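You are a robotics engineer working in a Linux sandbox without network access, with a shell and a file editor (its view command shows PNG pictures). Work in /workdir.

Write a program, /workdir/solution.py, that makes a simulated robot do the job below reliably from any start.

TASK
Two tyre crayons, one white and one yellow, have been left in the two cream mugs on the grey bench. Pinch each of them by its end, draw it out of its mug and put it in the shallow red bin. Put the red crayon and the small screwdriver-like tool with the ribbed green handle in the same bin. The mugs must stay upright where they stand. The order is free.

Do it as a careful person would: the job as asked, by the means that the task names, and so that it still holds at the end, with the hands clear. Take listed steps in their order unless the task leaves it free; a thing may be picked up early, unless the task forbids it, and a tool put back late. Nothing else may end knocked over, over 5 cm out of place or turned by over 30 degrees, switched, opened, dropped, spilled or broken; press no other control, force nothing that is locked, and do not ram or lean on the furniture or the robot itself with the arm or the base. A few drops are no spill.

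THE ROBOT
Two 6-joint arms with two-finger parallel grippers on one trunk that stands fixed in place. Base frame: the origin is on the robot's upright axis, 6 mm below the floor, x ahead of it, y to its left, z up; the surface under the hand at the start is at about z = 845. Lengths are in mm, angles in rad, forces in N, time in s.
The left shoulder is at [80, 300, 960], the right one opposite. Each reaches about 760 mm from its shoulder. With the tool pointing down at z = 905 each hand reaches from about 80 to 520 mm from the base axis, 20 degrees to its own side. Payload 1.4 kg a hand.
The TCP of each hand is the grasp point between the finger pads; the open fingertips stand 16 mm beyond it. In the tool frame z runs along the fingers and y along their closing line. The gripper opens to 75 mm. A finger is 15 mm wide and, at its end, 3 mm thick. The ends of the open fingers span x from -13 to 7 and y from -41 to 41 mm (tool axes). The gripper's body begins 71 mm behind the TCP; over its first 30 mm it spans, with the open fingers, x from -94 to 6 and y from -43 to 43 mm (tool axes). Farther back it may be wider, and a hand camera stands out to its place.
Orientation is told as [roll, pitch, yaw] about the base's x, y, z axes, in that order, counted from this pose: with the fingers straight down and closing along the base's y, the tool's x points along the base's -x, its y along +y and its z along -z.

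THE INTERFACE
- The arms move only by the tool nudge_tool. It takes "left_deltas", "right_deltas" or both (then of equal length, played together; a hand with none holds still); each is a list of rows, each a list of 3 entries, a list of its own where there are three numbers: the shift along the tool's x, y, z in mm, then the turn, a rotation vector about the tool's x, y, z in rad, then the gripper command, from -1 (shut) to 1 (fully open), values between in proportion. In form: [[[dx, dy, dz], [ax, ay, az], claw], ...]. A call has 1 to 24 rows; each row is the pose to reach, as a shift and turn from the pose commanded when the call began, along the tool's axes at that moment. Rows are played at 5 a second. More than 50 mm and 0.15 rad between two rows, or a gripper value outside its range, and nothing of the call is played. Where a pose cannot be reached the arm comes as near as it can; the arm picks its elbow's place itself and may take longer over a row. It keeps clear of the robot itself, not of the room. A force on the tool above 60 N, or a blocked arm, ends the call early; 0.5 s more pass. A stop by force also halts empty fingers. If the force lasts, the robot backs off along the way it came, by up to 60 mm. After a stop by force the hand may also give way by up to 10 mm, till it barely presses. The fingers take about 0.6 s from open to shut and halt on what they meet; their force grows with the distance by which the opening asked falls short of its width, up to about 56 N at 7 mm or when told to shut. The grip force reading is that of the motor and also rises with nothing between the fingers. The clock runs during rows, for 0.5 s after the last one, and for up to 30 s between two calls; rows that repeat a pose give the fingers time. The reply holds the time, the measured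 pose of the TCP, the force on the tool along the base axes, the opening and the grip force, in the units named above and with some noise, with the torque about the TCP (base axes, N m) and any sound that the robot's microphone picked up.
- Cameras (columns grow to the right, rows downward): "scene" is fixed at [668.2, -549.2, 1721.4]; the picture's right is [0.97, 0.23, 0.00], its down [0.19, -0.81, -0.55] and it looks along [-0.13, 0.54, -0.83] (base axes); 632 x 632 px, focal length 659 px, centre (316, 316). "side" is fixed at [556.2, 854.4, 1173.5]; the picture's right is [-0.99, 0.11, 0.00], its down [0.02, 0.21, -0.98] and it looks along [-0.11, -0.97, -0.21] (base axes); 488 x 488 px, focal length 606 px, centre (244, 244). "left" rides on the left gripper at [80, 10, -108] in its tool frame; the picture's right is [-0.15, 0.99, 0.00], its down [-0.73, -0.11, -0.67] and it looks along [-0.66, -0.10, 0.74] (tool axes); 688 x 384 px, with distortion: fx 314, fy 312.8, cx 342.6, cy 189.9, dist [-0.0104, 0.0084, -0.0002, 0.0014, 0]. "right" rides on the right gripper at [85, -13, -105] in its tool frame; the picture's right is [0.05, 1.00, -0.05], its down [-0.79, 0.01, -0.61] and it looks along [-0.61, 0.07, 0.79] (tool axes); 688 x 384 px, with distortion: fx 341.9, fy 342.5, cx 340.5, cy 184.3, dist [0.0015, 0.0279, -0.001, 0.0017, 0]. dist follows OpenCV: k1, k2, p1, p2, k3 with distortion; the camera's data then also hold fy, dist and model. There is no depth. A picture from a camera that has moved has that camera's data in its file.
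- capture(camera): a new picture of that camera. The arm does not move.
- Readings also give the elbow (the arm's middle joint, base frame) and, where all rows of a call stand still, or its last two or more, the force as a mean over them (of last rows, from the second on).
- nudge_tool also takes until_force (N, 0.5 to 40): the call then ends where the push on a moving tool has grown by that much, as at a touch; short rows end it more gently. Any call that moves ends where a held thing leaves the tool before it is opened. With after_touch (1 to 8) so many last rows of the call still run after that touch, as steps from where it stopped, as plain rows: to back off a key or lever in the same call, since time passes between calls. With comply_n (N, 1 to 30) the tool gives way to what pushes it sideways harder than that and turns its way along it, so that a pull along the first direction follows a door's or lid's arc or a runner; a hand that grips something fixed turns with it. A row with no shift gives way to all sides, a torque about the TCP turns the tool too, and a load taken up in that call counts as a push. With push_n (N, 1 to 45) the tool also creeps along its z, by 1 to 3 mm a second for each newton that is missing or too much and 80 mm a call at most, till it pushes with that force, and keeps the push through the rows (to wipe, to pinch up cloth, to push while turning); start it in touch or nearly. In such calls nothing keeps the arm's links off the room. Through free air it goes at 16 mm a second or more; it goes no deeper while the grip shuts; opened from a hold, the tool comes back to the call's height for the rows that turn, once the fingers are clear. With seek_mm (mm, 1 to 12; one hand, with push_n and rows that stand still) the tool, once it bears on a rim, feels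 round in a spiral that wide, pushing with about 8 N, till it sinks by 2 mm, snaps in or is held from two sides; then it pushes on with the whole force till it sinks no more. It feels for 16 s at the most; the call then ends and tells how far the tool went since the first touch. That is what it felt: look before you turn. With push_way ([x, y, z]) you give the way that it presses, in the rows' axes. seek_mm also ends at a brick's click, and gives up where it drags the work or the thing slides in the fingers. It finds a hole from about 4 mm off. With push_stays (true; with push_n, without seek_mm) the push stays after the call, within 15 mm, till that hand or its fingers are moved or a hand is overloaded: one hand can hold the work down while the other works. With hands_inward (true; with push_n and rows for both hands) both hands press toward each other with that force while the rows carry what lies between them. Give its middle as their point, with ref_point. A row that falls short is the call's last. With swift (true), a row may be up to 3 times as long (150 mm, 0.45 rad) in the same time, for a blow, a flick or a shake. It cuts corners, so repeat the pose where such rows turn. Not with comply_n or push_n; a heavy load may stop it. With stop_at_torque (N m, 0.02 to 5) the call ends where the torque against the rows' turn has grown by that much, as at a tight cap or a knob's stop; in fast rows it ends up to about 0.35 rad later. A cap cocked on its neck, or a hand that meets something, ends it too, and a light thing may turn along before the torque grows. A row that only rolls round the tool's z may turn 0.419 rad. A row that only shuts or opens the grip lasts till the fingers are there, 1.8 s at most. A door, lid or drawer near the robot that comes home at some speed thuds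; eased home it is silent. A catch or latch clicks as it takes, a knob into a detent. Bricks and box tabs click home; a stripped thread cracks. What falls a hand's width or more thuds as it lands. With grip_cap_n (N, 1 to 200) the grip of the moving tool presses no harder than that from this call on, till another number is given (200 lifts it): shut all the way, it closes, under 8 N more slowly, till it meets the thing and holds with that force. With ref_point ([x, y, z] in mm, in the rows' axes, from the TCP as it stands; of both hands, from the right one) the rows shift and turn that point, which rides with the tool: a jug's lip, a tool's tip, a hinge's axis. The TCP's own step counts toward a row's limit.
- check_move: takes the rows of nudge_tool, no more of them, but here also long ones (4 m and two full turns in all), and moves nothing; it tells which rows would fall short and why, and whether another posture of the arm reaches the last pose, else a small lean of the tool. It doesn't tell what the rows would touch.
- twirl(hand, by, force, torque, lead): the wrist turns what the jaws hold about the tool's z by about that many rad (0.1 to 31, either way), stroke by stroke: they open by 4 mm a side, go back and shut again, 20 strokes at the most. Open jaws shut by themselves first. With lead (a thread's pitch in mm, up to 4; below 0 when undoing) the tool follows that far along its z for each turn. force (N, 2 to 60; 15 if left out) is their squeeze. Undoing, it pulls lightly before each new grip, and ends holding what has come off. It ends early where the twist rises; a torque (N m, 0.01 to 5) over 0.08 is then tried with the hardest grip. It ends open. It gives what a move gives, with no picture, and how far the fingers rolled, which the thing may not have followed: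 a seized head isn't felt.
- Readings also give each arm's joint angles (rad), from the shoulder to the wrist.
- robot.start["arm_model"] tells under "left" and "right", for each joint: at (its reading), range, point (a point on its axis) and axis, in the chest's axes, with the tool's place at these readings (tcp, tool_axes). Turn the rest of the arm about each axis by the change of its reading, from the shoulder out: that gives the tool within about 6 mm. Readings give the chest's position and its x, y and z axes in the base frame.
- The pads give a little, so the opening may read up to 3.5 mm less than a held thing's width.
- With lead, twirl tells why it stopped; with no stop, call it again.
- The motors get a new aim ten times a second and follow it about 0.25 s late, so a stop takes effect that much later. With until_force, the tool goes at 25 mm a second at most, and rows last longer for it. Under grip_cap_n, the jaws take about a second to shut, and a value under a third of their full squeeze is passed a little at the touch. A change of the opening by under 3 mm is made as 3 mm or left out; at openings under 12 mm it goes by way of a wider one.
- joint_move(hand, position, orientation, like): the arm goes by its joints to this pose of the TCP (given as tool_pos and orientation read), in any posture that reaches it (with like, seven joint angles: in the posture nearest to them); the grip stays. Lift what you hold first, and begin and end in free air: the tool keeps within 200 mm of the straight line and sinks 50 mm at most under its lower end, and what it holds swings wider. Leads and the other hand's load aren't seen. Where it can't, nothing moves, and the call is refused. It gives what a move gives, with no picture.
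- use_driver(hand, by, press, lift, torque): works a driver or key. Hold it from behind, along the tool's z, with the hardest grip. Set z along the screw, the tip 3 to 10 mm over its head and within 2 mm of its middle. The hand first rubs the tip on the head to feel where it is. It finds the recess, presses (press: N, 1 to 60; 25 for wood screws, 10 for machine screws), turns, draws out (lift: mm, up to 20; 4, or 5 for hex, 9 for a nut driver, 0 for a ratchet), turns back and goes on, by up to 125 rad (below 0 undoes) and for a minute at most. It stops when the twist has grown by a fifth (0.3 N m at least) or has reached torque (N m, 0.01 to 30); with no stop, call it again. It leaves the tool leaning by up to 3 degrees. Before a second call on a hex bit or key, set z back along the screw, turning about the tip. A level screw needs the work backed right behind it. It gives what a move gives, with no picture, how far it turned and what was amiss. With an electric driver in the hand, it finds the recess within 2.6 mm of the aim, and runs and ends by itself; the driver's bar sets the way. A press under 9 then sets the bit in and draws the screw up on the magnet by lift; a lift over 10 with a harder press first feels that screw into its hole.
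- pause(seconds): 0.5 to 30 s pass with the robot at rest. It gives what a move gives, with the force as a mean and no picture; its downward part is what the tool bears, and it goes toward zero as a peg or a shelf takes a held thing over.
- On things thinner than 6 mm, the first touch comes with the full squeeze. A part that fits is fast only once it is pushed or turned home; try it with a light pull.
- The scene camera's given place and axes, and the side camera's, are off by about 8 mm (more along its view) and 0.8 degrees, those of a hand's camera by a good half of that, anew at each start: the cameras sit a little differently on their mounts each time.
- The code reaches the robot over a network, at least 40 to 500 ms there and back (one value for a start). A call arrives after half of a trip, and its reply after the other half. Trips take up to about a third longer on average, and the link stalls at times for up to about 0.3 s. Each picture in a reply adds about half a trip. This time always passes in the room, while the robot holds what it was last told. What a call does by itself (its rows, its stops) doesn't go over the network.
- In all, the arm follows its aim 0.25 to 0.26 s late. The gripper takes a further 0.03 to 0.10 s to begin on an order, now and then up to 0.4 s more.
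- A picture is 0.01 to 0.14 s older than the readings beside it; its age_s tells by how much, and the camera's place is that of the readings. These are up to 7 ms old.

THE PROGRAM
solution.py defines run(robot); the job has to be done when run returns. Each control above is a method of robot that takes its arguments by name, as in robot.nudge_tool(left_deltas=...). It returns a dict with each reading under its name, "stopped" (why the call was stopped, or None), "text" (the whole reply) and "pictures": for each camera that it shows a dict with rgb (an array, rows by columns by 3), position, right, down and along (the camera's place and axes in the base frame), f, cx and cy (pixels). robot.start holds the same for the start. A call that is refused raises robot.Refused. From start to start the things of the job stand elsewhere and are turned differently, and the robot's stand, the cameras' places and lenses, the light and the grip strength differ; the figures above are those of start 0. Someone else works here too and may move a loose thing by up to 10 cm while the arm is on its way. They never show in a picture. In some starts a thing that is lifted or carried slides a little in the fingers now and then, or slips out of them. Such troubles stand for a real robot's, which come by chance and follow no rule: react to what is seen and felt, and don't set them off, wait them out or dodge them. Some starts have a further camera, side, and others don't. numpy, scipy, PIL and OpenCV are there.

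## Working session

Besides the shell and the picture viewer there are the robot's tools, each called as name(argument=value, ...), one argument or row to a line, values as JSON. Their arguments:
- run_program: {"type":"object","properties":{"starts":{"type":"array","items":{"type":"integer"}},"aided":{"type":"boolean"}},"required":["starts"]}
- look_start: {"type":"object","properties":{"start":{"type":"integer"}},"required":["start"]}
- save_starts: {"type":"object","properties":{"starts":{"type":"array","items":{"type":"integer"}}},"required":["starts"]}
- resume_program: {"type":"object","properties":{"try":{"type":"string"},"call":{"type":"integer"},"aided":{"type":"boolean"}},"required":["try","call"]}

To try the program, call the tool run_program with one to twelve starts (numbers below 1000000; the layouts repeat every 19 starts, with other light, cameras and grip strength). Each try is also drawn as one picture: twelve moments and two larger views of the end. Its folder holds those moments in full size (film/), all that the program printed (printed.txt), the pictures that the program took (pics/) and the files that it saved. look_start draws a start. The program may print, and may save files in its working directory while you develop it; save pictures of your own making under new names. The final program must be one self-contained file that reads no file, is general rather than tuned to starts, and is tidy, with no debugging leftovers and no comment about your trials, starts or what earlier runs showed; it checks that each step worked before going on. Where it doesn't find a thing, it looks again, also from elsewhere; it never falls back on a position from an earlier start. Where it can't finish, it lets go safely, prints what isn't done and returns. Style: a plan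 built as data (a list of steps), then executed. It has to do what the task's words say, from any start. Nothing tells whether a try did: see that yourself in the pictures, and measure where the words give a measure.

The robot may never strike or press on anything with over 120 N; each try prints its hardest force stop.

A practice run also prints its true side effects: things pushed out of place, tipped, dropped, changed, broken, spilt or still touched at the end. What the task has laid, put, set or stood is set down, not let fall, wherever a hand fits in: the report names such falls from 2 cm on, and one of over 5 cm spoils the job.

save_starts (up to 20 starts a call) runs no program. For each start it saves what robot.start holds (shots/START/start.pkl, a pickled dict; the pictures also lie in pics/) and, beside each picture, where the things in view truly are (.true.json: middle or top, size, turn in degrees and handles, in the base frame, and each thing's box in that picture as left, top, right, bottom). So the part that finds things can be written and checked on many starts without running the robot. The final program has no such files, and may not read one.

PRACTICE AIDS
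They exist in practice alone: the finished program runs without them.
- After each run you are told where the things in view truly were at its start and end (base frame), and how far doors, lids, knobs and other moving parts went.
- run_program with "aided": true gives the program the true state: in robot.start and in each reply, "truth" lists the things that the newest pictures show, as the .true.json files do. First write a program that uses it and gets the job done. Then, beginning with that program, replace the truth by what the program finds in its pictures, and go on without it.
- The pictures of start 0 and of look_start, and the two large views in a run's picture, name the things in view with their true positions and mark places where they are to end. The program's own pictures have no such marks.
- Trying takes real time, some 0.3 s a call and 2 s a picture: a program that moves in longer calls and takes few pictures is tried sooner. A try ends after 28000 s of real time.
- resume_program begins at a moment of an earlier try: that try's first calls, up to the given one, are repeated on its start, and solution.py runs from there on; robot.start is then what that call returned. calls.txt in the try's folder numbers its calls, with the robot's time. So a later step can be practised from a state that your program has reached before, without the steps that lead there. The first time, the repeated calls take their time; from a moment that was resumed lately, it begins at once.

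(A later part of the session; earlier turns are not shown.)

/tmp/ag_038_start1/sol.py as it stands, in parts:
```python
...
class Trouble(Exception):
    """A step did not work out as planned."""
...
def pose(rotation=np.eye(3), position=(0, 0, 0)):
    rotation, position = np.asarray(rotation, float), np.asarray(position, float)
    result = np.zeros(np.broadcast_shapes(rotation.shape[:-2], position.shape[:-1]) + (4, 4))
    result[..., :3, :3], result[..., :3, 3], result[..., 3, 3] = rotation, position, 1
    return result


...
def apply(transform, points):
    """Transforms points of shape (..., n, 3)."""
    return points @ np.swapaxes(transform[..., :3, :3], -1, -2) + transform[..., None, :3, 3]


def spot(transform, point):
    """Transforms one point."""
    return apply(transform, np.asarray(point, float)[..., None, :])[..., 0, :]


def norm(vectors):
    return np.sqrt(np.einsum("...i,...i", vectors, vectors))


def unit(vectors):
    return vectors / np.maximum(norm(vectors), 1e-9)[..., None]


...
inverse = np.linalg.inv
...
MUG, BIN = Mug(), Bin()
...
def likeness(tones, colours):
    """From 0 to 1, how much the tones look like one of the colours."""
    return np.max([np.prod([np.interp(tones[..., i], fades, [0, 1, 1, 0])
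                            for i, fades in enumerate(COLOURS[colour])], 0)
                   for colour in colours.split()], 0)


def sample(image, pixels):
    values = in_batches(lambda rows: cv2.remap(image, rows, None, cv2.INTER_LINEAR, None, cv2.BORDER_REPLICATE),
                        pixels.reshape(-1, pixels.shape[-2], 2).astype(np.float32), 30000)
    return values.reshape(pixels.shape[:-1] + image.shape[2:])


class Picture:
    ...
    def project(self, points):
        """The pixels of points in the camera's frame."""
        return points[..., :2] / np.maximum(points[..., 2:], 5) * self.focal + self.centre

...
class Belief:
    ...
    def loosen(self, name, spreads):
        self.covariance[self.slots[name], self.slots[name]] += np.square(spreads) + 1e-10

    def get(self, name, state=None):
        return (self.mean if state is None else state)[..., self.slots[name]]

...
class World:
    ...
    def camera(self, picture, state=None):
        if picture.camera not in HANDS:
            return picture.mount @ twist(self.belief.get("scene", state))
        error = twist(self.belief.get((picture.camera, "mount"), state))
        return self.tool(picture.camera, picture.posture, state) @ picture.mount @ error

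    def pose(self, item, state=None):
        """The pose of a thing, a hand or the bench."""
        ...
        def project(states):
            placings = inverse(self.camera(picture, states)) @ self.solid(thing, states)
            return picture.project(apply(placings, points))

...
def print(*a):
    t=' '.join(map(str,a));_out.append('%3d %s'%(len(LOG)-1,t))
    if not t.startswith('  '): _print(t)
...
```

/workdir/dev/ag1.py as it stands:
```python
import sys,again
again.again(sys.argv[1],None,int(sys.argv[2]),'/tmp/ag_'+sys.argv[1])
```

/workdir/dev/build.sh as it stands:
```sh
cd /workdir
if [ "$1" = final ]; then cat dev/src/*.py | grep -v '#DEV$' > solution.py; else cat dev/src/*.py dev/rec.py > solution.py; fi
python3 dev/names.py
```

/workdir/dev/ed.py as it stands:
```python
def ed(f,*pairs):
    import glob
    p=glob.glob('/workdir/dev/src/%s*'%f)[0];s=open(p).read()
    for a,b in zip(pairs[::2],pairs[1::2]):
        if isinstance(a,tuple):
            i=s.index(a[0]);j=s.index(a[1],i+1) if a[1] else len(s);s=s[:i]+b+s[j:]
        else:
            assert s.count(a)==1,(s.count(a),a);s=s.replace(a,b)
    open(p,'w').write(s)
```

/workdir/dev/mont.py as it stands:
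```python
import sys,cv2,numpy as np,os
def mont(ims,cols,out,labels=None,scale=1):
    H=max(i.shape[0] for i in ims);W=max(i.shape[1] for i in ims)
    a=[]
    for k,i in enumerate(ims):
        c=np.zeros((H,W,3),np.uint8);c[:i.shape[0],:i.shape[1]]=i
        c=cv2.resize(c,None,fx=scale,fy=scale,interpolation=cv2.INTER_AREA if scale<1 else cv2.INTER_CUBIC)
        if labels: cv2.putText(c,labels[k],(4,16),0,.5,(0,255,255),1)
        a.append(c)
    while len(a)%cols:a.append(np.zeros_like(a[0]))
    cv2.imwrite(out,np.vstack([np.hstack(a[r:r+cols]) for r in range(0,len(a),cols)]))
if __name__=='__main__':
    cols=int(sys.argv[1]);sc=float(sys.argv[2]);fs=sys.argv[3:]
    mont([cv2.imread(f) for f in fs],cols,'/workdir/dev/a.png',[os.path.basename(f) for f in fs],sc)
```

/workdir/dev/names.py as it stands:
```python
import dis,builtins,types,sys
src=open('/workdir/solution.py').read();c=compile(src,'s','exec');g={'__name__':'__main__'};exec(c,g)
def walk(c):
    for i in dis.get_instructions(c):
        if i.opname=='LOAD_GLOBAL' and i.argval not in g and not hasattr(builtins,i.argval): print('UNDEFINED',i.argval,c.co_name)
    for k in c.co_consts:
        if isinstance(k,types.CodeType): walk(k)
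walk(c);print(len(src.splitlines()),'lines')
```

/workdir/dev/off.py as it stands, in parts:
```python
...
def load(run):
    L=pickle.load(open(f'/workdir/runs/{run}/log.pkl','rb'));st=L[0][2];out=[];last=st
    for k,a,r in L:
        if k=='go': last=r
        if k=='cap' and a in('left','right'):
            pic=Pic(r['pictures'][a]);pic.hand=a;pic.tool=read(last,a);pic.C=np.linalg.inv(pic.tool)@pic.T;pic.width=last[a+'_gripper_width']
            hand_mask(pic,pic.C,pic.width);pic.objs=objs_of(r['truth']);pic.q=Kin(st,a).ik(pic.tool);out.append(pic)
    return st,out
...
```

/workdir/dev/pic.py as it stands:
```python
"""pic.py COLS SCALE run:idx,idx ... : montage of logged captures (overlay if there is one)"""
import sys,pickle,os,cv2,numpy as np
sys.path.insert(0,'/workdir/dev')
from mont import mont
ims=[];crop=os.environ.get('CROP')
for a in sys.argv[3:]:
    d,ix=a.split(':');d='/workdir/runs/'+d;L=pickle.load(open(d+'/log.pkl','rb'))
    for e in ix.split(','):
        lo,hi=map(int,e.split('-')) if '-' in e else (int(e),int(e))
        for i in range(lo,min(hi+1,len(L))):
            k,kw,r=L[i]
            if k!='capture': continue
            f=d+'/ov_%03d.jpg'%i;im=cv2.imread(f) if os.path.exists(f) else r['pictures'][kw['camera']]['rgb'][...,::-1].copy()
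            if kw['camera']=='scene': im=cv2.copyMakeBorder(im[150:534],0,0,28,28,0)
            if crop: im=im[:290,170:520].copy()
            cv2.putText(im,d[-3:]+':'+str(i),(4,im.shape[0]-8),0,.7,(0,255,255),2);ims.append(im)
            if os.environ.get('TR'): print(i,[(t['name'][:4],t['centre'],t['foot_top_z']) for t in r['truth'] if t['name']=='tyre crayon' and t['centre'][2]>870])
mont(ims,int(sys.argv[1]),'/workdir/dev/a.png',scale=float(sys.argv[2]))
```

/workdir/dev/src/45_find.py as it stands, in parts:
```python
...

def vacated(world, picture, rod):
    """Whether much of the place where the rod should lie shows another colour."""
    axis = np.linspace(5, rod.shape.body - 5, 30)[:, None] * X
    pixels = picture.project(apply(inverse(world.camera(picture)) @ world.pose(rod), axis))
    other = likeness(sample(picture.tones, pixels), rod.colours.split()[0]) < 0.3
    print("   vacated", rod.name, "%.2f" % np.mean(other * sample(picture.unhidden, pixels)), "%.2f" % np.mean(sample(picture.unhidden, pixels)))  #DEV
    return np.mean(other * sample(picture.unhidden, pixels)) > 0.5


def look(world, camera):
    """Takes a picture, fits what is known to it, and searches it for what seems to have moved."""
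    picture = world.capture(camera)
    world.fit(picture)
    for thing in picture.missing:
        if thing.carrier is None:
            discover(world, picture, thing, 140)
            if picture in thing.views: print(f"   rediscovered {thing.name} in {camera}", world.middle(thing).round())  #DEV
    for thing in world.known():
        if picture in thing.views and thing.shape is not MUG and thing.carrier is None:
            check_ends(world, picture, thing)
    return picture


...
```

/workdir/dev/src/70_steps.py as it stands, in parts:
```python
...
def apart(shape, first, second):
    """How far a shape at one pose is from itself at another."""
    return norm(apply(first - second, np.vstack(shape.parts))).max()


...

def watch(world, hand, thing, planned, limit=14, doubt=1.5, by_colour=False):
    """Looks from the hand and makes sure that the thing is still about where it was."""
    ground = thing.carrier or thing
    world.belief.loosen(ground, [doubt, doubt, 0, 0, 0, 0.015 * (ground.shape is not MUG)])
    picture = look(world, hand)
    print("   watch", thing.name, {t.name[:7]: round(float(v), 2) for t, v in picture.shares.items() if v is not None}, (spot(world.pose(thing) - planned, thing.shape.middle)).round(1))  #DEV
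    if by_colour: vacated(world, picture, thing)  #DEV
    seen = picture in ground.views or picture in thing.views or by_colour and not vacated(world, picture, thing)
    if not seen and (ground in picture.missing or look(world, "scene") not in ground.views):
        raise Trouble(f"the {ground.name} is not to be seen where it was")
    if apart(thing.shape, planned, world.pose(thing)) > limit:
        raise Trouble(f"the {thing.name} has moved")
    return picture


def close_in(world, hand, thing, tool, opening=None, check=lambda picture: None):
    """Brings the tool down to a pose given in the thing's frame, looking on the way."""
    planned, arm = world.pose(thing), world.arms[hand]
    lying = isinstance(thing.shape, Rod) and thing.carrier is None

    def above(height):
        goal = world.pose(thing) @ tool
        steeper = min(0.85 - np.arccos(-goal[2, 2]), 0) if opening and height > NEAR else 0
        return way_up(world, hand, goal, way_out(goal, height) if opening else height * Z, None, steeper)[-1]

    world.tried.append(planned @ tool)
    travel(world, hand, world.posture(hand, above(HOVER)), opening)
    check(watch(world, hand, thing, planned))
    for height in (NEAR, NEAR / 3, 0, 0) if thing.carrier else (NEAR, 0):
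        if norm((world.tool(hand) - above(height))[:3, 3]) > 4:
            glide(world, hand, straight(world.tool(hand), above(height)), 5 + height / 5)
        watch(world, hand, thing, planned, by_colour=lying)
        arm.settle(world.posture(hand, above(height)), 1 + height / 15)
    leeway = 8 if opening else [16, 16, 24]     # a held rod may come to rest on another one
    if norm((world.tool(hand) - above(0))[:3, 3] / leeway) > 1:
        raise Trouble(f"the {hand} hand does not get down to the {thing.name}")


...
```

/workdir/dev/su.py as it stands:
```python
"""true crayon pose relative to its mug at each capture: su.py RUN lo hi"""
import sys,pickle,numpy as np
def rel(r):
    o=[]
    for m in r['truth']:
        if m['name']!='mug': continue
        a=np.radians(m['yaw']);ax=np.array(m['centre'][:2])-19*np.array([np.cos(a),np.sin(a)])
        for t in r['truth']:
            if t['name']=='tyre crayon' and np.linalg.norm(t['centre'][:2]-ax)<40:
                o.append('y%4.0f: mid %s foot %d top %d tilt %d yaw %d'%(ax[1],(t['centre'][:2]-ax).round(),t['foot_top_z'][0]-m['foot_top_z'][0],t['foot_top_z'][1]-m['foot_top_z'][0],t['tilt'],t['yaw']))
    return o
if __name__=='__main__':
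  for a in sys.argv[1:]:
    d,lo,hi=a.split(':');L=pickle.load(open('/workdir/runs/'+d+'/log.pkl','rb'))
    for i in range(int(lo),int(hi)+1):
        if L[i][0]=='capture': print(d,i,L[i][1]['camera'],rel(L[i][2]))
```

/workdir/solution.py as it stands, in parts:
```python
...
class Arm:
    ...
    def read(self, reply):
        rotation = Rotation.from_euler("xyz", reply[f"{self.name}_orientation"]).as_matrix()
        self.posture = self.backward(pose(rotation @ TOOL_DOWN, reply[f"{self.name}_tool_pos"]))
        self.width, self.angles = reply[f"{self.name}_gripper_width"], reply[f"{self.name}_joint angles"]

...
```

run_program(
  starts=[228,231,232,233,234,235,236,237,238,239],
  aided=true,
)

```text
start 228: the program ran to its end; ended at 574 s after 288 calls; force stops 0; side effects: none; picture: runs/040_start228/film.png
truly, at the start (base frame, mm): tyre crayon middle [516.0, 230.0, 854.0], turned -119.0 degrees; parts bin middle [660.0, 54.0, 870.0], turned -5.0 degrees; tyre crayon middle [599.0, 183.0, 904.0], turned -58.0 degrees; valve core driver middle [716.0, -286.0, 856.0], turned -143.0 degrees; tyre crayon middle [692.0, -108.0, 904.0], turned -100.0 degrees; mug middle [612.0, 189.0, 893.0], turned 10.0 degrees; mug middle [677.0, -110.0, 893.0], turned -160.0 degrees; funnel middle [407.0, -516.0, 908.0], turned 63.0 degrees; brake disc middle [542.0, 530.0, 868.0], turned -106.0 degrees; motor oil bottle middle [657.0, -576.0, 957.0], turned 102.0 degrees; oil filter middle [786.0, 210.0, 892.0], turned -91.0 degrees; lid middle [657.0, -576.0, 1061.0], turned 102.0 degrees
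truly, at the end (base frame, mm): tyre crayon middle [642.0, 44.0, 876.0], turned 35.0 degrees; parts bin middle [661.0, 53.0, 870.0], turned -5.0 degrees; tyre crayon middle [686.0, 38.0, 856.0], turned -146.0 degrees; valve core driver middle [716.0, -286.0, 856.0], turned -143.0 degrees; tyre crayon middle [656.0, 59.0, 865.0], turned -49.0 degrees; mug middle [613.0, 189.0, 893.0], turned 10.0 degrees; mug middle [677.0, -111.0, 893.0], turned -160.0 degrees; funnel middle [407.0, -516.0, 908.0], turned 63.0 degrees; brake disc middle [542.0, 530.0, 868.0], turned -106.0 degrees
grasp: the green tool is not to be seen where it was
grasp: the green tool is not to be seen where it was
grasp: the green tool is not to be seen where it was
grasp: the green tool is not to be seen where it was
grasp: the green tool is not to be seen where it was
grasp: the green tool is not to be seen where it was
grasp: the green tool is not to be seen where it was
grasp: the green tool is not to be seen where it was
grasp: the green tool is not to be seen where it was
Not done: the green tool is not in the bin.

start 231: the program ran to its end; ended at 590 s after 332 calls; force stops 0; side effects: none; picture: runs/040_start231/film.png
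truly, at the start (base frame, mm): tyre crayon middle [542.0, 252.0, 851.0], turned -133.0 degrees; parts bin middle [465.0, 38.0, 867.0], turned 99.0 degrees; tyre crayon middle [659.0, 159.0, 901.0], turned -176.0 degrees; valve core driver middle [548.0, -351.0, 853.0], turned -6.0 degrees; tyre crayon middle [481.0, -167.0, 901.0], turned 116.0 degrees; mug middle [665.0, 143.0, 890.0], turned -86.0 degrees; mug middle [492.0, -158.0, 890.0], turned 52.0 degrees; funnel middle [415.0, -481.0, 905.0], turned 69.0 degrees; brake disc middle [580.0, 520.0, 865.0], turned -47.0 degrees; motor oil bottle middle [605.0, -515.0, 954.0], turned 36.0 degrees; lid middle [605.0, -515.0, 1058.0], turned 36.0 degrees; oil filter middle [775.0, -167.0, 889.0], turned -133.0 degrees; shop rag middle [452.0, -706.0, 844.0], its own corners [[568.0, -773.0, 843.0], [567.0, -771.0, 845.0], [330.0, -746.0, 845.0], [328.0, -748.0, 843.0]], 51% lying open; oil can middle [798.0, -466.0, 935.0], turned -128.0 degrees; oil filter middle [827.0, -303.0, 889.0], turned -95.0 degrees
truly, at the end (base frame, mm): tyre crayon middle [452.0, 51.0, 853.0], turned -112.0 degrees; parts bin middle [465.0, 38.0, 867.0], turned 99.0 degrees; tyre crayon middle [460.0, 20.0, 853.0], turned 68.0 degrees; valve core driver middle [489.0, 34.0, 855.0], turned 96.0 degrees; tyre crayon middle [507.0, 50.0, 853.0], turned 99.0 degrees; mug middle [664.0, 143.0, 890.0], turned -86.0 degrees; mug middle [488.0, -152.0, 890.0], turned 59.0 degrees; funnel middle [415.0, -481.0, 905.0], turned 69.0 degrees; lid middle [605.0, -515.0, 1058.0], turned 36.0 degrees; motor oil bottle middle [605.0, -515.0, 954.0], turned 36.0 degrees; brake disc middle [580.0, 520.0, 865.0], turned -47.0 degrees
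lay: the red bin is not to be seen where it was

start 232: the program ran to its end; ended at 415 s after 288 calls; force stops 0; side effects: none; picture: runs/040_start232/film.png
truly, at the start (base frame, mm): tyre crayon middle [509.0, 271.0, 842.0], turned 174.0 degrees; parts bin middle [577.0, 0.0, 857.0], turned -178.0 degrees; tyre crayon middle [458.0, 204.0, 896.0], turned -178.0 degrees; valve core driver middle [484.0, -241.0, 844.0], turned -155.0 degrees; tyre crayon middle [655.0, -162.0, 897.0], turned 27.0 degrees; mug middle [468.0, 191.0, 881.0], turned -102.0 degrees; mug middle [644.0, -189.0, 881.0], turned -84.0 degrees; funnel middle [516.0, -507.0, 896.0], turned 65.0 degrees; oil filter middle [733.0, -287.0, 880.0], turned -128.0 degrees; brake disc middle [589.0, 495.0, 856.0], turned -149.0 degrees; motor oil bottle middle [591.0, -614.0, 945.0], turned 72.0 degrees; lid middle [591.0, -614.0, 1049.0], turned 72.0 degrees; oil filter middle [800.0, -163.0, 880.0], turned -124.0 degrees; oil can middle [732.0, -531.0, 926.0], turned -74.0 degrees
truly, at the end (base frame, mm): tyre crayon middle [570.0, -39.0, 858.0], turned -178.0 degrees; parts bin middle [577.0, 0.0, 857.0], turned -178.0 degrees; tyre crayon middle [597.0, 7.0, 844.0], turned -142.0 degrees; valve core driver middle [552.0, 1.0, 846.0], turned -138.0 degrees; tyre crayon middle [589.0, -40.0, 844.0], turned -178.0 degrees; mug middle [468.0, 191.0, 881.0], turned -102.0 degrees; mug middle [644.0, -188.0, 881.0], turned -84.0 degrees; funnel middle [516.0, -507.0, 896.0], turned 65.0 degrees; brake disc middle [589.0, 495.0, 856.0], turned -149.0 degrees; lid middle [591.0, -614.0, 1049.0], turned 72.0 degrees

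start 233: the program ran to its end; ended at 279 s after 169 calls; force stops 0; side effects: none; picture: runs/040_start233/film.png
truly, at the start (base frame, mm): tyre crayon middle [401.0, 256.0, 839.0], turned 93.0 degrees; parts bin middle [416.0, 41.0, 854.0], turned 152.0 degrees; tyre crayon middle [552.0, 204.0, 895.0], turned 105.0 degrees; valve core driver middle [403.0, -195.0, 841.0], turned -161.0 degrees; tyre crayon middle [567.0, -123.0, 889.0], turned -13.0 degrees; mug middle [572.0, 209.0, 878.0], turned 42.0 degrees; mug middle [566.0, -141.0, 878.0], turned -79.0 degrees; funnel middle [457.0, -480.0, 893.0], turned 45.0 degrees; brake disc middle [583.0, 509.0, 853.0], turned -87.0 degrees; motor oil bottle middle [659.0, -464.0, 942.0], turned 147.0 degrees; lid middle [659.0, -464.0, 1046.0], turned 147.0 degrees; oil can middle [778.0, -365.0, 923.0], turned -115.0 degrees; shop rag middle [544.0, -681.0, 832.0], its own corners [[666.0, -733.0, 831.0], [666.0, -730.0, 833.0], [427.0, -734.0, 833.0], [426.0, -737.0, 831.0]], 51% lying open; oil filter middle [810.0, 329.0, 877.0], turned -123.0 degrees
truly, at the end (base frame, mm): tyre crayon middle [408.0, 39.0, 841.0], turned -11.0 degrees; parts bin middle [416.0, 41.0, 854.0], turned 152.0 degrees; tyre crayon middle [398.0, 22.0, 841.0], turned -12.0 degrees; valve core driver middle [426.0, 60.0, 843.0], turned -27.0 degrees; tyre crayon middle [440.0, 74.0, 841.0], turned 152.0 degrees; mug middle [572.0, 209.0, 878.0], turned 42.0 degrees; mug middle [566.0, -141.0, 878.0], turned -79.0 degrees; funnel middle [457.0, -480.0, 893.0], turned 45.0 degrees; lid middle [659.0, -464.0, 1046.0], turned 147.0 degrees; brake disc middle [583.0, 509.0, 853.0], turned -87.0 degrees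; motor oil bottle middle [659.0, -464.0, 942.0], turned 147.0 degrees

start 234: the program ran to its end; ended at 492 s after 273 calls; force stops 0; side effects: none; picture: runs/040_start234/film.png
truly, at the start (base frame, mm): tyre crayon middle [415.0, 347.0, 844.0], turned -134.0 degrees; parts bin middle [556.0, 89.0, 859.0], turned -149.0 degrees; tyre crayon middle [565.0, 291.0, 894.0], turned -44.0 degrees; valve core driver middle [474.0, -175.0, 846.0], turned 14.0 degrees; tyre crayon middle [709.0, -106.0, 894.0], turned 79.0 degrees; mug middle [577.0, 303.0, 883.0], turned 30.0 degrees; mug middle [723.0, -106.0, 883.0], turned 15.0 degrees; funnel middle [477.0, -407.0, 898.0], turned 150.0 degrees; brake disc middle [511.0, 572.0, 858.0], turned -70.0 degrees; motor oil bottle middle [693.0, -465.0, 947.0], turned 142.0 degrees; lid middle [693.0, -465.0, 1051.0], turned 142.0 degrees; shop rag middle [575.0, -655.0, 837.0], its own corners [[700.0, -701.0, 836.0], [699.0, -698.0, 838.0], [461.0, -715.0, 838.0], [460.0, -718.0, 836.0]], 51% lying open; oil can middle [787.0, -302.0, 928.0], turned -57.0 degrees; oil filter middle [802.0, 342.0, 882.0], turned -94.0 degrees; oil filter middle [802.0, 239.0, 882.0], turned -102.0 degrees
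truly, at the end (base frame, mm): tyre crayon middle [555.0, 94.0, 845.0], turned 52.0 degrees; parts bin middle [556.0, 89.0, 859.0], turned -149.0 degrees; tyre crayon middle [560.0, 69.0, 845.0], turned 51.0 degrees; valve core driver middle [543.0, 113.0, 848.0], turned 43.0 degrees; tyre crayon middle [592.0, 61.0, 847.0], turned -149.0 degrees; mug middle [578.0, 303.0, 883.0], turned 30.0 degrees; mug middle [724.0, -105.0, 883.0], turned 15.0 degrees; funnel middle [477.0, -407.0, 898.0], turned 150.0 degrees; brake disc middle [511.0, 572.0, 858.0], turned -70.0 degrees; lid middle [693.0, -465.0, 1051.0], turned 142.0 degrees
grasp: the red crayon has moved

start 235: the program ran to its end; ended at 465 s after 277 calls; force stops 0; side effects: none; picture: runs/040_start235/film.png
truly, at the start (base frame, mm): tyre crayon middle [415.0, 390.0, 854.0], turned 86.0 degrees; parts bin middle [459.0, 69.0, 870.0], turned -12.0 degrees; tyre crayon middle [423.0, 211.0, 910.0], turned -128.0 degrees; valve core driver middle [468.0, -196.0, 856.0], turned -12.0 degrees; tyre crayon middle [381.0, -101.0, 909.0], turned -9.0 degrees; mug middle [409.0, 227.0, 893.0], turned 162.0 degrees; mug middle [364.0, -123.0, 893.0], turned -95.0 degrees; funnel middle [521.0, -402.0, 908.0], turned 88.0 degrees; brake disc middle [538.0, 549.0, 868.0], turned -86.0 degrees; oil filter middle [609.0, 330.0, 892.0], turned -113.0 degrees; motor oil bottle middle [675.0, -458.0, 957.0], turned 141.0 degrees; oil filter middle [629.0, 170.0, 892.0], turned -94.0 degrees; oil filter middle [698.0, -110.0, 892.0], turned -91.0 degrees; oil can middle [773.0, -305.0, 938.0], turned -127.0 degrees; oil filter middle [630.0, -14.0, 892.0], turned -79.0 degrees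; lid middle [675.0, -458.0, 1061.0], turned 141.0 degrees
truly, at the end (base frame, mm): tyre crayon middle [450.0, 58.0, 856.0], turned 166.0 degrees; parts bin middle [459.0, 70.0, 870.0], turned -12.0 degrees; tyre crayon middle [445.0, 41.0, 856.0], turned -14.0 degrees; valve core driver middle [464.0, 83.0, 859.0], turned 160.0 degrees; tyre crayon middle [459.0, 107.0, 856.0], turned -15.0 degrees; mug middle [409.0, 227.0, 893.0], turned 162.0 degrees; mug middle [364.0, -123.0, 893.0], turned -95.0 degrees; funnel middle [521.0, -402.0, 908.0], turned 88.0 degrees; oil filter middle [609.0, 330.0, 892.0], turned -113.0 degrees; oil filter middle [629.0, 170.0, 892.0], turned -94.0 degrees; lid middle [675.0, -458.0, 1061.0], turned 141.0 degrees; brake disc middle [538.0, 549.0, 868.0], turned -86.0 degrees; motor oil bottle middle [675.0, -458.0, 957.0], turned 141.0 degrees
grasp: the green tool has moved
lay: the red bin is not to be seen where it was

start 236: the program ran to its end; ended at 504 s after 256 calls; force stops 0; side effects: none; picture: runs/040_start236/film.png
truly, at the start (base frame, mm): tyre crayon middle [474.0, 255.0, 840.0], turned -128.0 degrees; parts bin middle [571.0, -26.0, 856.0], turned -48.0 degrees; tyre crayon middle [620.0, 193.0, 895.0], turned -88.0 degrees; valve core driver middle [513.0, -356.0, 843.0], turned -36.0 degrees; tyre crayon middle [669.0, -195.0, 895.0], turned 134.0 degrees; mug middle [639.0, 215.0, 879.0], turned 23.0 degrees; mug middle [697.0, -190.0, 879.0], turned 45.0 degrees; brake disc middle [562.0, 517.0, 855.0], turned -101.0 degrees; funnel middle [570.0, -535.0, 894.0], turned 89.0 degrees; oil filter middle [803.0, 300.0, 878.0], turned -136.0 degrees
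truly, at the end (base frame, mm): tyre crayon middle [583.0, -35.0, 850.0], turned 90.0 degrees; parts bin middle [571.0, -26.0, 856.0], turned -48.0 degrees; tyre crayon middle [594.0, -45.0, 842.0], turned 83.0 degrees; valve core driver middle [553.0, -49.0, 848.0], turned -58.0 degrees; tyre crayon middle [566.0, -6.0, 842.0], turned -82.0 degrees; mug middle [640.0, 215.0, 879.0], turned 25.0 degrees; mug middle [697.0, -190.0, 879.0], turned 45.0 degrees; brake disc middle [562.0, 517.0, 855.0], turned -101.0 degrees; funnel middle [570.0, -535.0, 894.0], turned 89.0 degrees

start 237: the program ran to its end; ended at 465 s after 263 calls; force stops 0; side effects: none; picture: runs/040_start237/film.png
truly, at the start (base frame, mm): tyre crayon middle [365.0, 442.0, 844.0], turned 72.0 degrees; parts bin middle [450.0, 96.0, 860.0], turned 44.0 degrees; tyre crayon middle [468.0, 326.0, 894.0], turned 10.0 degrees; valve core driver middle [460.0, -185.0, 846.0], turned -74.0 degrees; tyre crayon middle [343.0, -87.0, 894.0], turned -55.0 degrees; mug middle [468.0, 341.0, 883.0], turned 74.0 degrees; mug middle [333.0, -98.0, 883.0], turned -120.0 degrees; funnel middle [427.0, -474.0, 898.0], turned 88.0 degrees; oil filter middle [618.0, 300.0, 882.0], turned -39.0 degrees; oil filter middle [677.0, -151.0, 882.0], turned -46.0 degrees; motor oil bottle middle [616.0, -542.0, 947.0], turned 57.0 degrees; oil filter middle [618.0, -48.0, 882.0], turned -112.0 degrees; shop rag middle [422.0, -668.0, 837.0], its own corners [[537.0, -735.0, 836.0], [537.0, -732.0, 838.0], [299.0, -707.0, 838.0], [298.0, -709.0, 836.0]], 51% lying open; oil filter middle [664.0, 207.0, 882.0], turned -79.0 degrees; brake disc middle [632.0, 532.0, 858.0], turned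 -118.0 degrees
truly, at the end (base frame, mm): tyre crayon middle [466.0, 77.0, 860.0], turned 57.0 degrees; parts bin middle [451.0, 96.0, 860.0], turned 44.0 degrees; tyre crayon middle [473.0, 85.0, 845.0], turned -138.0 degrees; valve core driver middle [441.0, 99.0, 848.0], turned 40.0 degrees; tyre crayon middle [429.0, 116.0, 845.0], turned 30.0 degrees; mug middle [469.0, 341.0, 883.0], turned 74.0 degrees; mug middle [333.0, -98.0, 883.0], turned -120.0 degrees; funnel middle [427.0, -474.0, 898.0], turned 88.0 degrees; oil filter middle [618.0, 300.0, 882.0], turned -39.0 degrees; lid middle [616.0, -542.0, 1051.0], turned 57.0 degrees; motor oil bottle middle [616.0, -542.0, 947.0], turned 57.0 degrees; oil filter middle [664.0, 207.0, 882.0], turned -79.0 degrees
grasp: the green tool is not to be seen where it was

start 238: the program ran to its end; ended at 413 s after 201 calls; force stops 0; side effects: none; picture: runs/040_start238/film.png
truly, at the start (base frame, mm): tyre crayon middle [307.0, 481.0, 843.0], turned -111.0 degrees; parts bin middle [364.0, 163.0, 859.0], turned -48.0 degrees; tyre crayon middle [490.0, 413.0, 899.0], turned -26.0 degrees; valve core driver middle [366.0, -134.0, 845.0], turned -52.0 degrees; tyre crayon middle [573.0, 74.0, 898.0], turned -7.0 degrees; mug middle [478.0, 394.0, 882.0], turned -79.0 degrees; mug middle [551.0, 49.0, 882.0], turned -108.0 degrees; funnel middle [512.0, -412.0, 897.0], turned 144.0 degrees; brake disc middle [489.0, 702.0, 857.0], turned -28.0 degrees; motor oil bottle middle [662.0, -437.0, 946.0], turned 47.0 degrees; shop rag middle [536.0, -582.0, 836.0], its own corners [[663.0, -622.0, 835.0], [662.0, -620.0, 837.0], [425.0, -647.0, 837.0], [424.0, -649.0, 835.0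]], 51% lying open; lid middle [662.0, -437.0, 1050.0], turned 47.0 degrees; oil filter middle [715.0, -82.0, 881.0], turned -137.0 degrees
truly, at the end (base frame, mm): tyre crayon middle [373.0, 158.0, 845.0], turned 132.0 degrees; parts bin middle [364.0, 163.0, 859.0], turned -48.0 degrees; tyre crayon middle [327.0, 141.0, 845.0], turned -48.0 degrees; valve core driver middle [351.0, 147.0, 847.0], turned -54.0 degrees; tyre crayon middle [374.0, 183.0, 845.0], turned -48.0 degrees; mug middle [478.0, 394.0, 882.0], turned -79.0 degrees; mug middle [551.0, 50.0, 882.0], turned -108.0 degrees; funnel middle [512.0, -412.0, 897.0], turned 144.0 degrees; oil filter middle [625.0, 296.0, 881.0], turned -81.0 degrees; lid middle [662.0, -437.0, 1050.0], turned 47.0 degrees; oil filter middle [633.0, 188.0, 881.0], turned -34.0 degrees; motor oil bottle middle [662.0, -437.0, 946.0], turned 47.0 degrees; shop rag middle [536.0, -582.0, 836.0], its own corners [[663.0, -622.0, 835.0], [662.0, -620.0, 837.0], [425.0, -647.0, 837.0], [424.0, -649.0, 835.0]], 51% lying open; oil filter middle [656.0, 453.0, 881.0], turned -101.0 degrees

start 239: the program ran to its end; ended at 322 s after 194 calls; force stops 0; side effects: none; picture: runs/040_start239/film.png
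truly, at the start (base frame, mm): tyre crayon middle [534.0, 339.0, 840.0], turned -163.0 degrees; parts bin middle [437.0, -8.0, 856.0], turned -175.0 degrees; tyre crayon middle [505.0, 228.0, 895.0], turned 84.0 degrees; valve core driver middle [409.0, -327.0, 843.0], turned 60.0 degrees; tyre crayon middle [463.0, -136.0, 896.0], turned -102.0 degrees; mug middle [491.0, 221.0, 879.0], turned 148.0 degrees; mug middle [458.0, -156.0, 879.0], turned -112.0 degrees; funnel middle [401.0, -481.0, 894.0], turned 83.0 degrees; brake disc middle [613.0, 537.0, 855.0], turned -35.0 degrees; oil filter middle [696.0, -209.0, 878.0], turned -56.0 degrees; oil filter middle [656.0, -67.0, 878.0], turned -38.0 degrees; motor oil bottle middle [656.0, -562.0, 943.0], turned 68.0 degrees; lid middle [656.0, -562.0, 1047.0], turned 68.0 degrees; oil can middle [750.0, -473.0, 925.0], turned -74.0 degrees; shop rag middle [445.0, -721.0, 833.0], its own corners [[563.0, -783.0, 833.0], [563.0, -780.0, 834.0], [324.0, -766.0, 834.0], [323.0, -768.0, 833.0]], 51% lying open; oil filter middle [649.0, 253.0, 878.0], turned -45.0 degrees
truly, at the end (base frame, mm): tyre crayon middle [433.0, 4.0, 842.0], turned -152.0 degrees; parts bin middle [437.0, -8.0, 856.0], turned -175.0 degrees; tyre crayon middle [425.0, -23.0, 842.0], turned 28.0 degrees; valve core driver middle [431.0, 26.0, 845.0], turned 19.0 degrees; tyre crayon middle [453.0, -49.0, 843.0], turned -175.0 degrees; mug middle [491.0, 221.0, 879.0], turned 148.0 degrees; mug middle [458.0, -156.0, 879.0], turned -112.0 degrees; funnel middle [401.0, -481.0, 894.0], turned 83.0 degrees; oil filter middle [649.0, 253.0, 878.0], turned -45.0 degrees
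```

```bash
cd /workdir && grep "green" runs/040_start228/notes.txt | grep -v " ends \|watch \(white\|yellow\|red\|left\|right\)" | sed "s/  */ /g; s/'//g" | cut -c1-120 | head -16; for r in 231 235 237; do grep -v " ends " runs/040_start$r/notes.txt | grep -B3 "not to be seen" | sed "s/  */ /g; s/'//g; s/^/$r: /" | cut -c1-130; done; I=$(grep "watch green" runs/040_start228/notes.txt | head -6 | awk '{printf "%s,", $1}' | sed 's/,$//'); python3 dev/pic.py 3 0.6 040_start228:$I
```

```text
186 pinch green tool right cost 41 cover 8 tilt 49 bank -9 [56. 0.15 0.73 15. 0. 0. -9. 12. ]
188 watch green tool {red bin: 0.93, right m: 0.65, green t: 0.59} [0.4 0.9 0. ]
190 watch green tool {green t: 0.46, right m: 0.7, red bin: 0.91} [-1.1 0.7 -0. ]
190 vacated green tool 0.93 1.00
194 watch green tool {red bin: 0.89, right m: 0.48, green t: 0.0} [-1.2 1. -0. ]
194 vacated green tool 1.00 1.00
194 vacated green tool 1.00 1.00
194 grasp: the green tool is not to be seen where it was
197 pinch green tool right cost 48 cover 8 tilt 49 bank -8 [56. 0.15 0.73 15. 0. 0. -9. 12. ]
199 watch green tool {red bin: 0.93, right m: 0.68, green t: 0.58} [0.2 0.3 0.1]
201 watch green tool {red bin: 0.92, right m: 0.52, green t: 0.0} [0.2 0.3 0.1]
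201 vacated green tool 1.00 1.00
201 vacated green tool 1.00 1.00
201 grasp: the green tool is not to be seen where it was
204 pinch green tool right cost 55 cover 8 tilt 49 bank -8 [56. 0.14 0.73 15. 0. 0. -9. 12. ]
206 watch green tool {red bin: 1.0, right m: 0.67, green t: 0.52} [0.3 0.5 0. ]
231: 243 width 16.0 expected 16.2
231: 244 laying cost 26 swing 0 fall 15 [ 2.33 29.55 3.24 0.01 -0.3 0.3 0. ]
231: 247 watch red bin {red bin: 0.0} [0. 0. 0.]
231: 247 lay: the red bin is not to be seen where it was
235: 226 watch red bin {red bin: 0.47, right m: 0.0} [ 0.3 -0.6 0. ]
235: 226 settle 0 [-0.8 0.4 1.1] [-0.8 0.4 1.1] [ 6. 6. 0. -5. 5. 2.]
235: 228 watch red bin {red bin: 0.0, right m: 0.0} [ 0.3 -0.6 0. ]
235: 228 lay: the red bin is not to be seen where it was
237: 206 watch green tool {green t: 0.0} [-0.2 1.2 -0. ]
237: 206 vacated green tool 1.00 1.00
237: 206 vacated green tool 1.00 1.00
237: 206 grasp: the green tool is not to be seen where it was
```

View /workdir/dev/a.png

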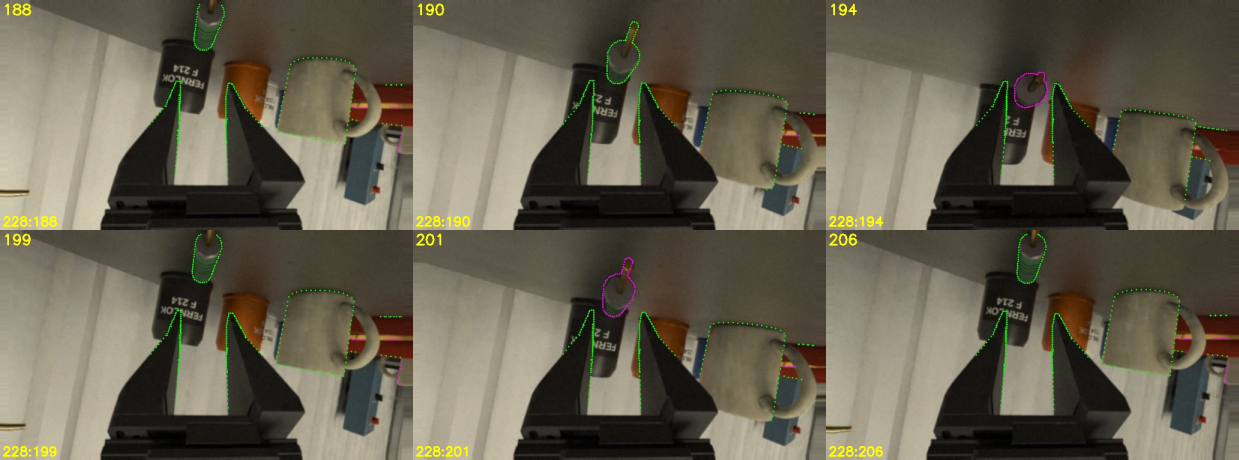

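```bash
cd /workdir && python3 dev/pic.py 3 0.6 040_start231:247-251 040_start235:222-232 040_start237:206; python3 dev/tr.py 040_start231 247 256 | grep -v " ends " | cut -c1-120;  python3 dev/tr.py 040_start235 218 238 | grep -v " ends \|settle" | cut -c1-120
```

```text
247 watch red bin {red bin: 0.0} [0 0 0]
247 lay: the red bin is not to be seen where it was
249 laying cost 33 swing 26 fall 15 [ 2.23 -34.41 0 -0.54 -0.75 0.3 0 ]
252 watch red bin {red bin: 0.83, right m: 0.9} [-0.5 2.8 -0 ]
252 HELD true-est [-2 1 4]
252 held [ 0.19 0.33 1.08 -0 0.02 -0.01] 16.0
254 watch red bin {red bin: 0.98, right m: 0.85} [-0.3 4.1 0 ]
256 settle 2 [1.1 1.2 3.4] [-0.7 -1.1 1.9] [ 4 5 -6 1 4 -0]
221 width 19.8 expected 21.4
222 laying cost 16 swing 0 fall 4 [-3.34 -2.23 -0.18 0.27 -0.12 0.26 0.01]
224 watch red bin {red bin: 0.86, right m: 0.0} [ 0.3 -0.6 0 ]
224 HELD true-est [18 0 2]
224 held [ 0.43 0.18 -0.83 -0 0.02 -0.01] 19.8
226 watch red bin {red bin: 0.47, right m: 0.0} [ 0.3 -0.6 0 ]
228 watch red bin {red bin: 0.0, right m: 0.0} [ 0.3 -0.6 0 ]
228 lay: the red bin is not to be seen where it was
230 laying cost 21 swing 0 fall 2 [-9.09 2.42 2.95 -0.13 -0.05 0.23 0 ]
233 watch red bin {red bin: 0.89, left mu: 0.55, right m: 0.0, red cra: 0.53} [ 1.5 -4.1 0.1]
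233 HELD true-est [17 4 0]
233 held [-0.8 0.2 -2.45 -0 0.03 -0.01] 19.8
235 watch red bin {red bin: 0.82, left mu: 0.5, right m: 0.45, red cra: 1.0} [ 3 -2.1 -0 ]
237 watch red bin {red bin: 0.71, right m: 0.71, red cra: 1.0} [ 3.7 -0.7 -0 ]
```

View /workdir/dev/a.png

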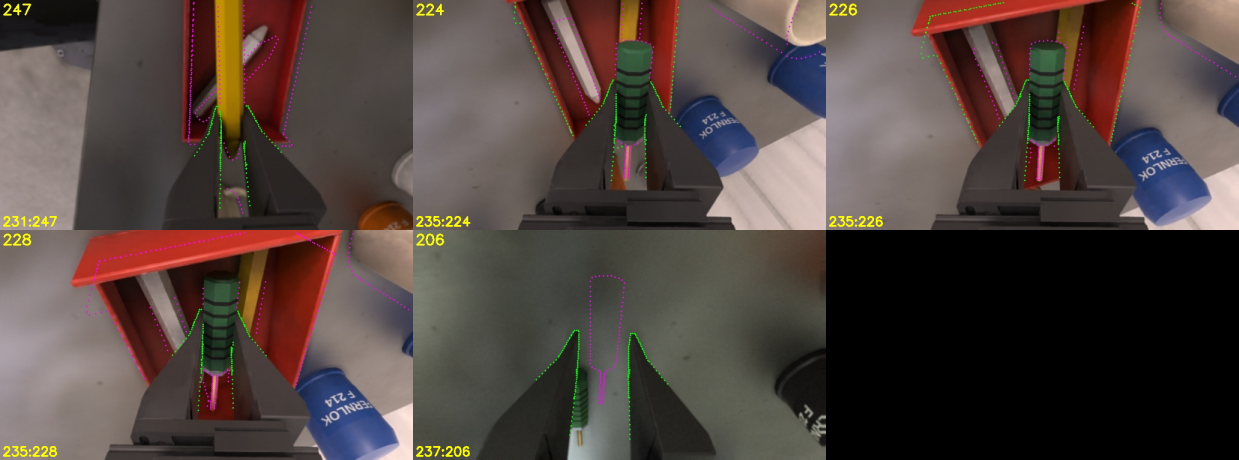

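```bash
cd /workdir && python3 dev/tr.py 040_start235 160 221 | grep -v " ends \|settle\|vacated" | cut -c1-120 | tail -22; python3 - <<'EOF'
import pickle
L=pickle.load(open('runs/040_start235/log.pkl','rb'));last=None
for i,(k,kw,r) in enumerate(L[:222]):
    c=[t['centre'] for t in r.get('truth',[]) if 'valve' in t['name']]
    if c and c!=last: print(i,k,c);last=c
EOF
```

```text
171 watch yellow crayon {red bin: 0.93, left mu: 0.85, right m: 0.71, yellow : 0.46} [-0.2 -1.1 -0.2]
177 watch yellow crayon {red bin: 0.92, left mu: 0.88, right m: 0.7, yellow : 0.54} [-0.3 -1 -0.2]
178 width 15.5 expected 16.2
179 laying cost 24 swing 29 fall 8 [-7.28 25.27 -0.18 0.35 -0.67 0.15 0 ]
181 watch red bin {red bin: 0.96} [ 2.6 0.5 -0.1]
181 HELD true-est [4 2 2]
181 held [ 0.39 -0.13 -0.54 -0 -0.02 0 ] 14.7
183 watch red bin {red bin: 0.92} [ 3.7 1.3 -0.2]
185 watch red bin {red bin: 1.0} [ 5.2 -0.3 -0.2]
194 width 14.6
199 in bin white crayon scene merit 0.72 [ -8 -25 18]
199 in bin yellow crayon scene merit 0.59 [-20 24 18]
200 pinch green tool right cost 0 cover 15 tilt 0 bank 0 [37.4 0 1.57 7.83 0 0 -9 12 ]
202 rediscovered green tool in right [ 443 -146 855]
202 watch green tool {red bin: 1.0, left mu: 0.0, green t: 0.0} [12.2 47 0.6]
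202 grasp: the green tool has moved
205 rediscovered green tool in scene [ 460 -111 855]
205 pinch green tool right cost 8 cover 16 tilt 7 bank 2 [35.29 0.04 1.46 8 0 0 -9 12 ]
207 watch green tool {red bin: 1.0, green t: 0.84} [-1.7 1.5 -0 ]
209 watch green tool {red bin: 1.0, left mu: 0.78, green t: 0.84} [-1.9 -0.2 -0.1]
215 watch green tool {red bin: 0.7, left mu: 0.62, green t: 0.78} [-2.4 0 -0.1]
221 width 19.8 expected 21.4
0 start [[468.0, -196.0, 856.0]]
201 nudge_tool [[475.0, -170.0, 856.0]]
202 capture [[482.0, -149.0, 856.0]]
203 nudge_tool [[494.0, -112.0, 856.0]]
221 nudge_tool [[493.0, -113.0, 856.0]]
```

```bash
cd /workdir/dev && python3 - <<'EOF'
from ed import ed
ed('45',('def vacated(','def look(world, camera):'),'''def vacated(world, picture, rod):
    """Whether the place where the rod should lie is seen from the side and mostly shows another colour."""
    axis = np.linspace(5, rod.shape.body - 5, 30)[:, None] * X
    placing = inverse(world.camera(picture)) @ world.pose(rod)
    pixels, rays = picture.project(apply(placing, axis)), unit(inverse(placing)[:3, 3] - axis)
    other = likeness(sample(picture.tones, pixels), rod.colours.replace("brass", "")) < 0.3
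    print("   vacated", rod.name, "%.2f" % np.mean(other * sample(picture.unhidden, pixels)), "%.2f" % np.mean(norm(rays[:, 1:])))  #DEV
    return np.mean(other * sample(picture.unhidden, pixels) * (norm(rays[:, 1:]) > 0.45)) > 0.6


''')
ed('70',('def watch(','def close_in('),'''def watch(world, hand, thing, planned, limit=14, doubt=1.5):
    """Looks from the hand and makes sure that the thing is still about where it was."""
    ground = thing.carrier or thing
    world.belief.loosen(ground, [doubt, doubt, 0, 0, 0, 0.015 * (ground.shape is not MUG)])
    picture = look(world, hand)
    print("   watch", thing.name, {t.name[:7]: round(float(v), 2) for t, v in picture.shares.items() if v is not None}, (spot(world.pose(thing) - planned, thing.shape.middle)).round(1))  #DEV
    if isinstance(ground.shape, Rod) and picture in ground.views: vacated(world, picture, thing)  #DEV
    if picture in ground.views or picture in thing.views:
        gone = False
    elif isinstance(ground.shape, Rod):     # once it has been found there again and again, the fingers decide
        gone = len(world.tried) < 4 and vacated(world, picture, ground)
    else:
        gone = ground in picture.missing or look(world, "scene") not in ground.views
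    if gone:
        raise Trouble(f"the {ground.name} is not to be seen where it was")
    if apart(thing.shape, planned, world.pose(thing)) > limit:
        raise Trouble(f"the {thing.name} has moved")
    return picture


''',', by_colour=lying','','''    lying = isinstance(thing.shape, Rod) and thing.carrier is None
''','')
EOF
cd .. && sh dev/build.sh; cd dev; for r in 040_start228 040_start237 038_start1009 040_start231 040_start236 040_start239; do echo $r; done | timeout 570 xargs -P2 -I{} sh -c 'python3 ag1.py {} 999 >/dev/null 2>&1; echo {} $(grep "vacated\|not to be seen" /tmp/ag_{}/notes.txt | head -8 | awk "{print \$1 substr(\$3,1,1) \":\" \$5 \"/\" \$6}")'
```

```text
1768 lines
040_start228 188g:0.43/0.37 190g:0.93/0.21 194g:1.00/0.11 199g:0.43/0.37 201g:1.00/0.20
040_start237 204g:0.00/0.91 206g:1.00/0.84 206t:tool/is 211g:0.03/1.00 213g:0.03/0.99 215g:0.10/0.99 239r:0.00/0.92 241r:0.00/0.88
038_start1009 176g:0.07/0.90 178g:1.00/0.83 178t:tool/is
040_start236 205g:0.00/0.91 207g:0.00/0.85 209g:0.03/0.79 232r:0.00/0.95 234r:0.00/0.91 236r:0.00/0.88
040_start239 146g:0.00/0.91 148g:0.00/0.85 150g:0.00/0.79 171r:0.00/0.79 173r:0.00/0.72 180r:0.00/0.63
040_start231 247t:bin/is 279g:0.00/0.80 281g:0.00/0.72 283g:0.00/0.66 307r:0.00/0.79 309r:0.00/0.71 311r:0.00/0.63
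```

```bash
cd /workdir && sh dev/build.sh final && awk 'length>120{print FNR": "length}' solution.py; grep -c "DEV" solution.py; python3 -c "import ast;ast.parse(open('solution.py').read())" && cp solution.py dev/final_b.py; rm -rf /tmp/ag_*; python3 -c "print([(s,s%19) for s in range(1017,1027)])"
```

```text
1708 lines
0
[(1017, 10), (1018, 11), (1019, 12), (1020, 13), (1021, 14), (1022, 15), (1023, 16), (1024, 17), (1025, 18), (1026, 0)]
```

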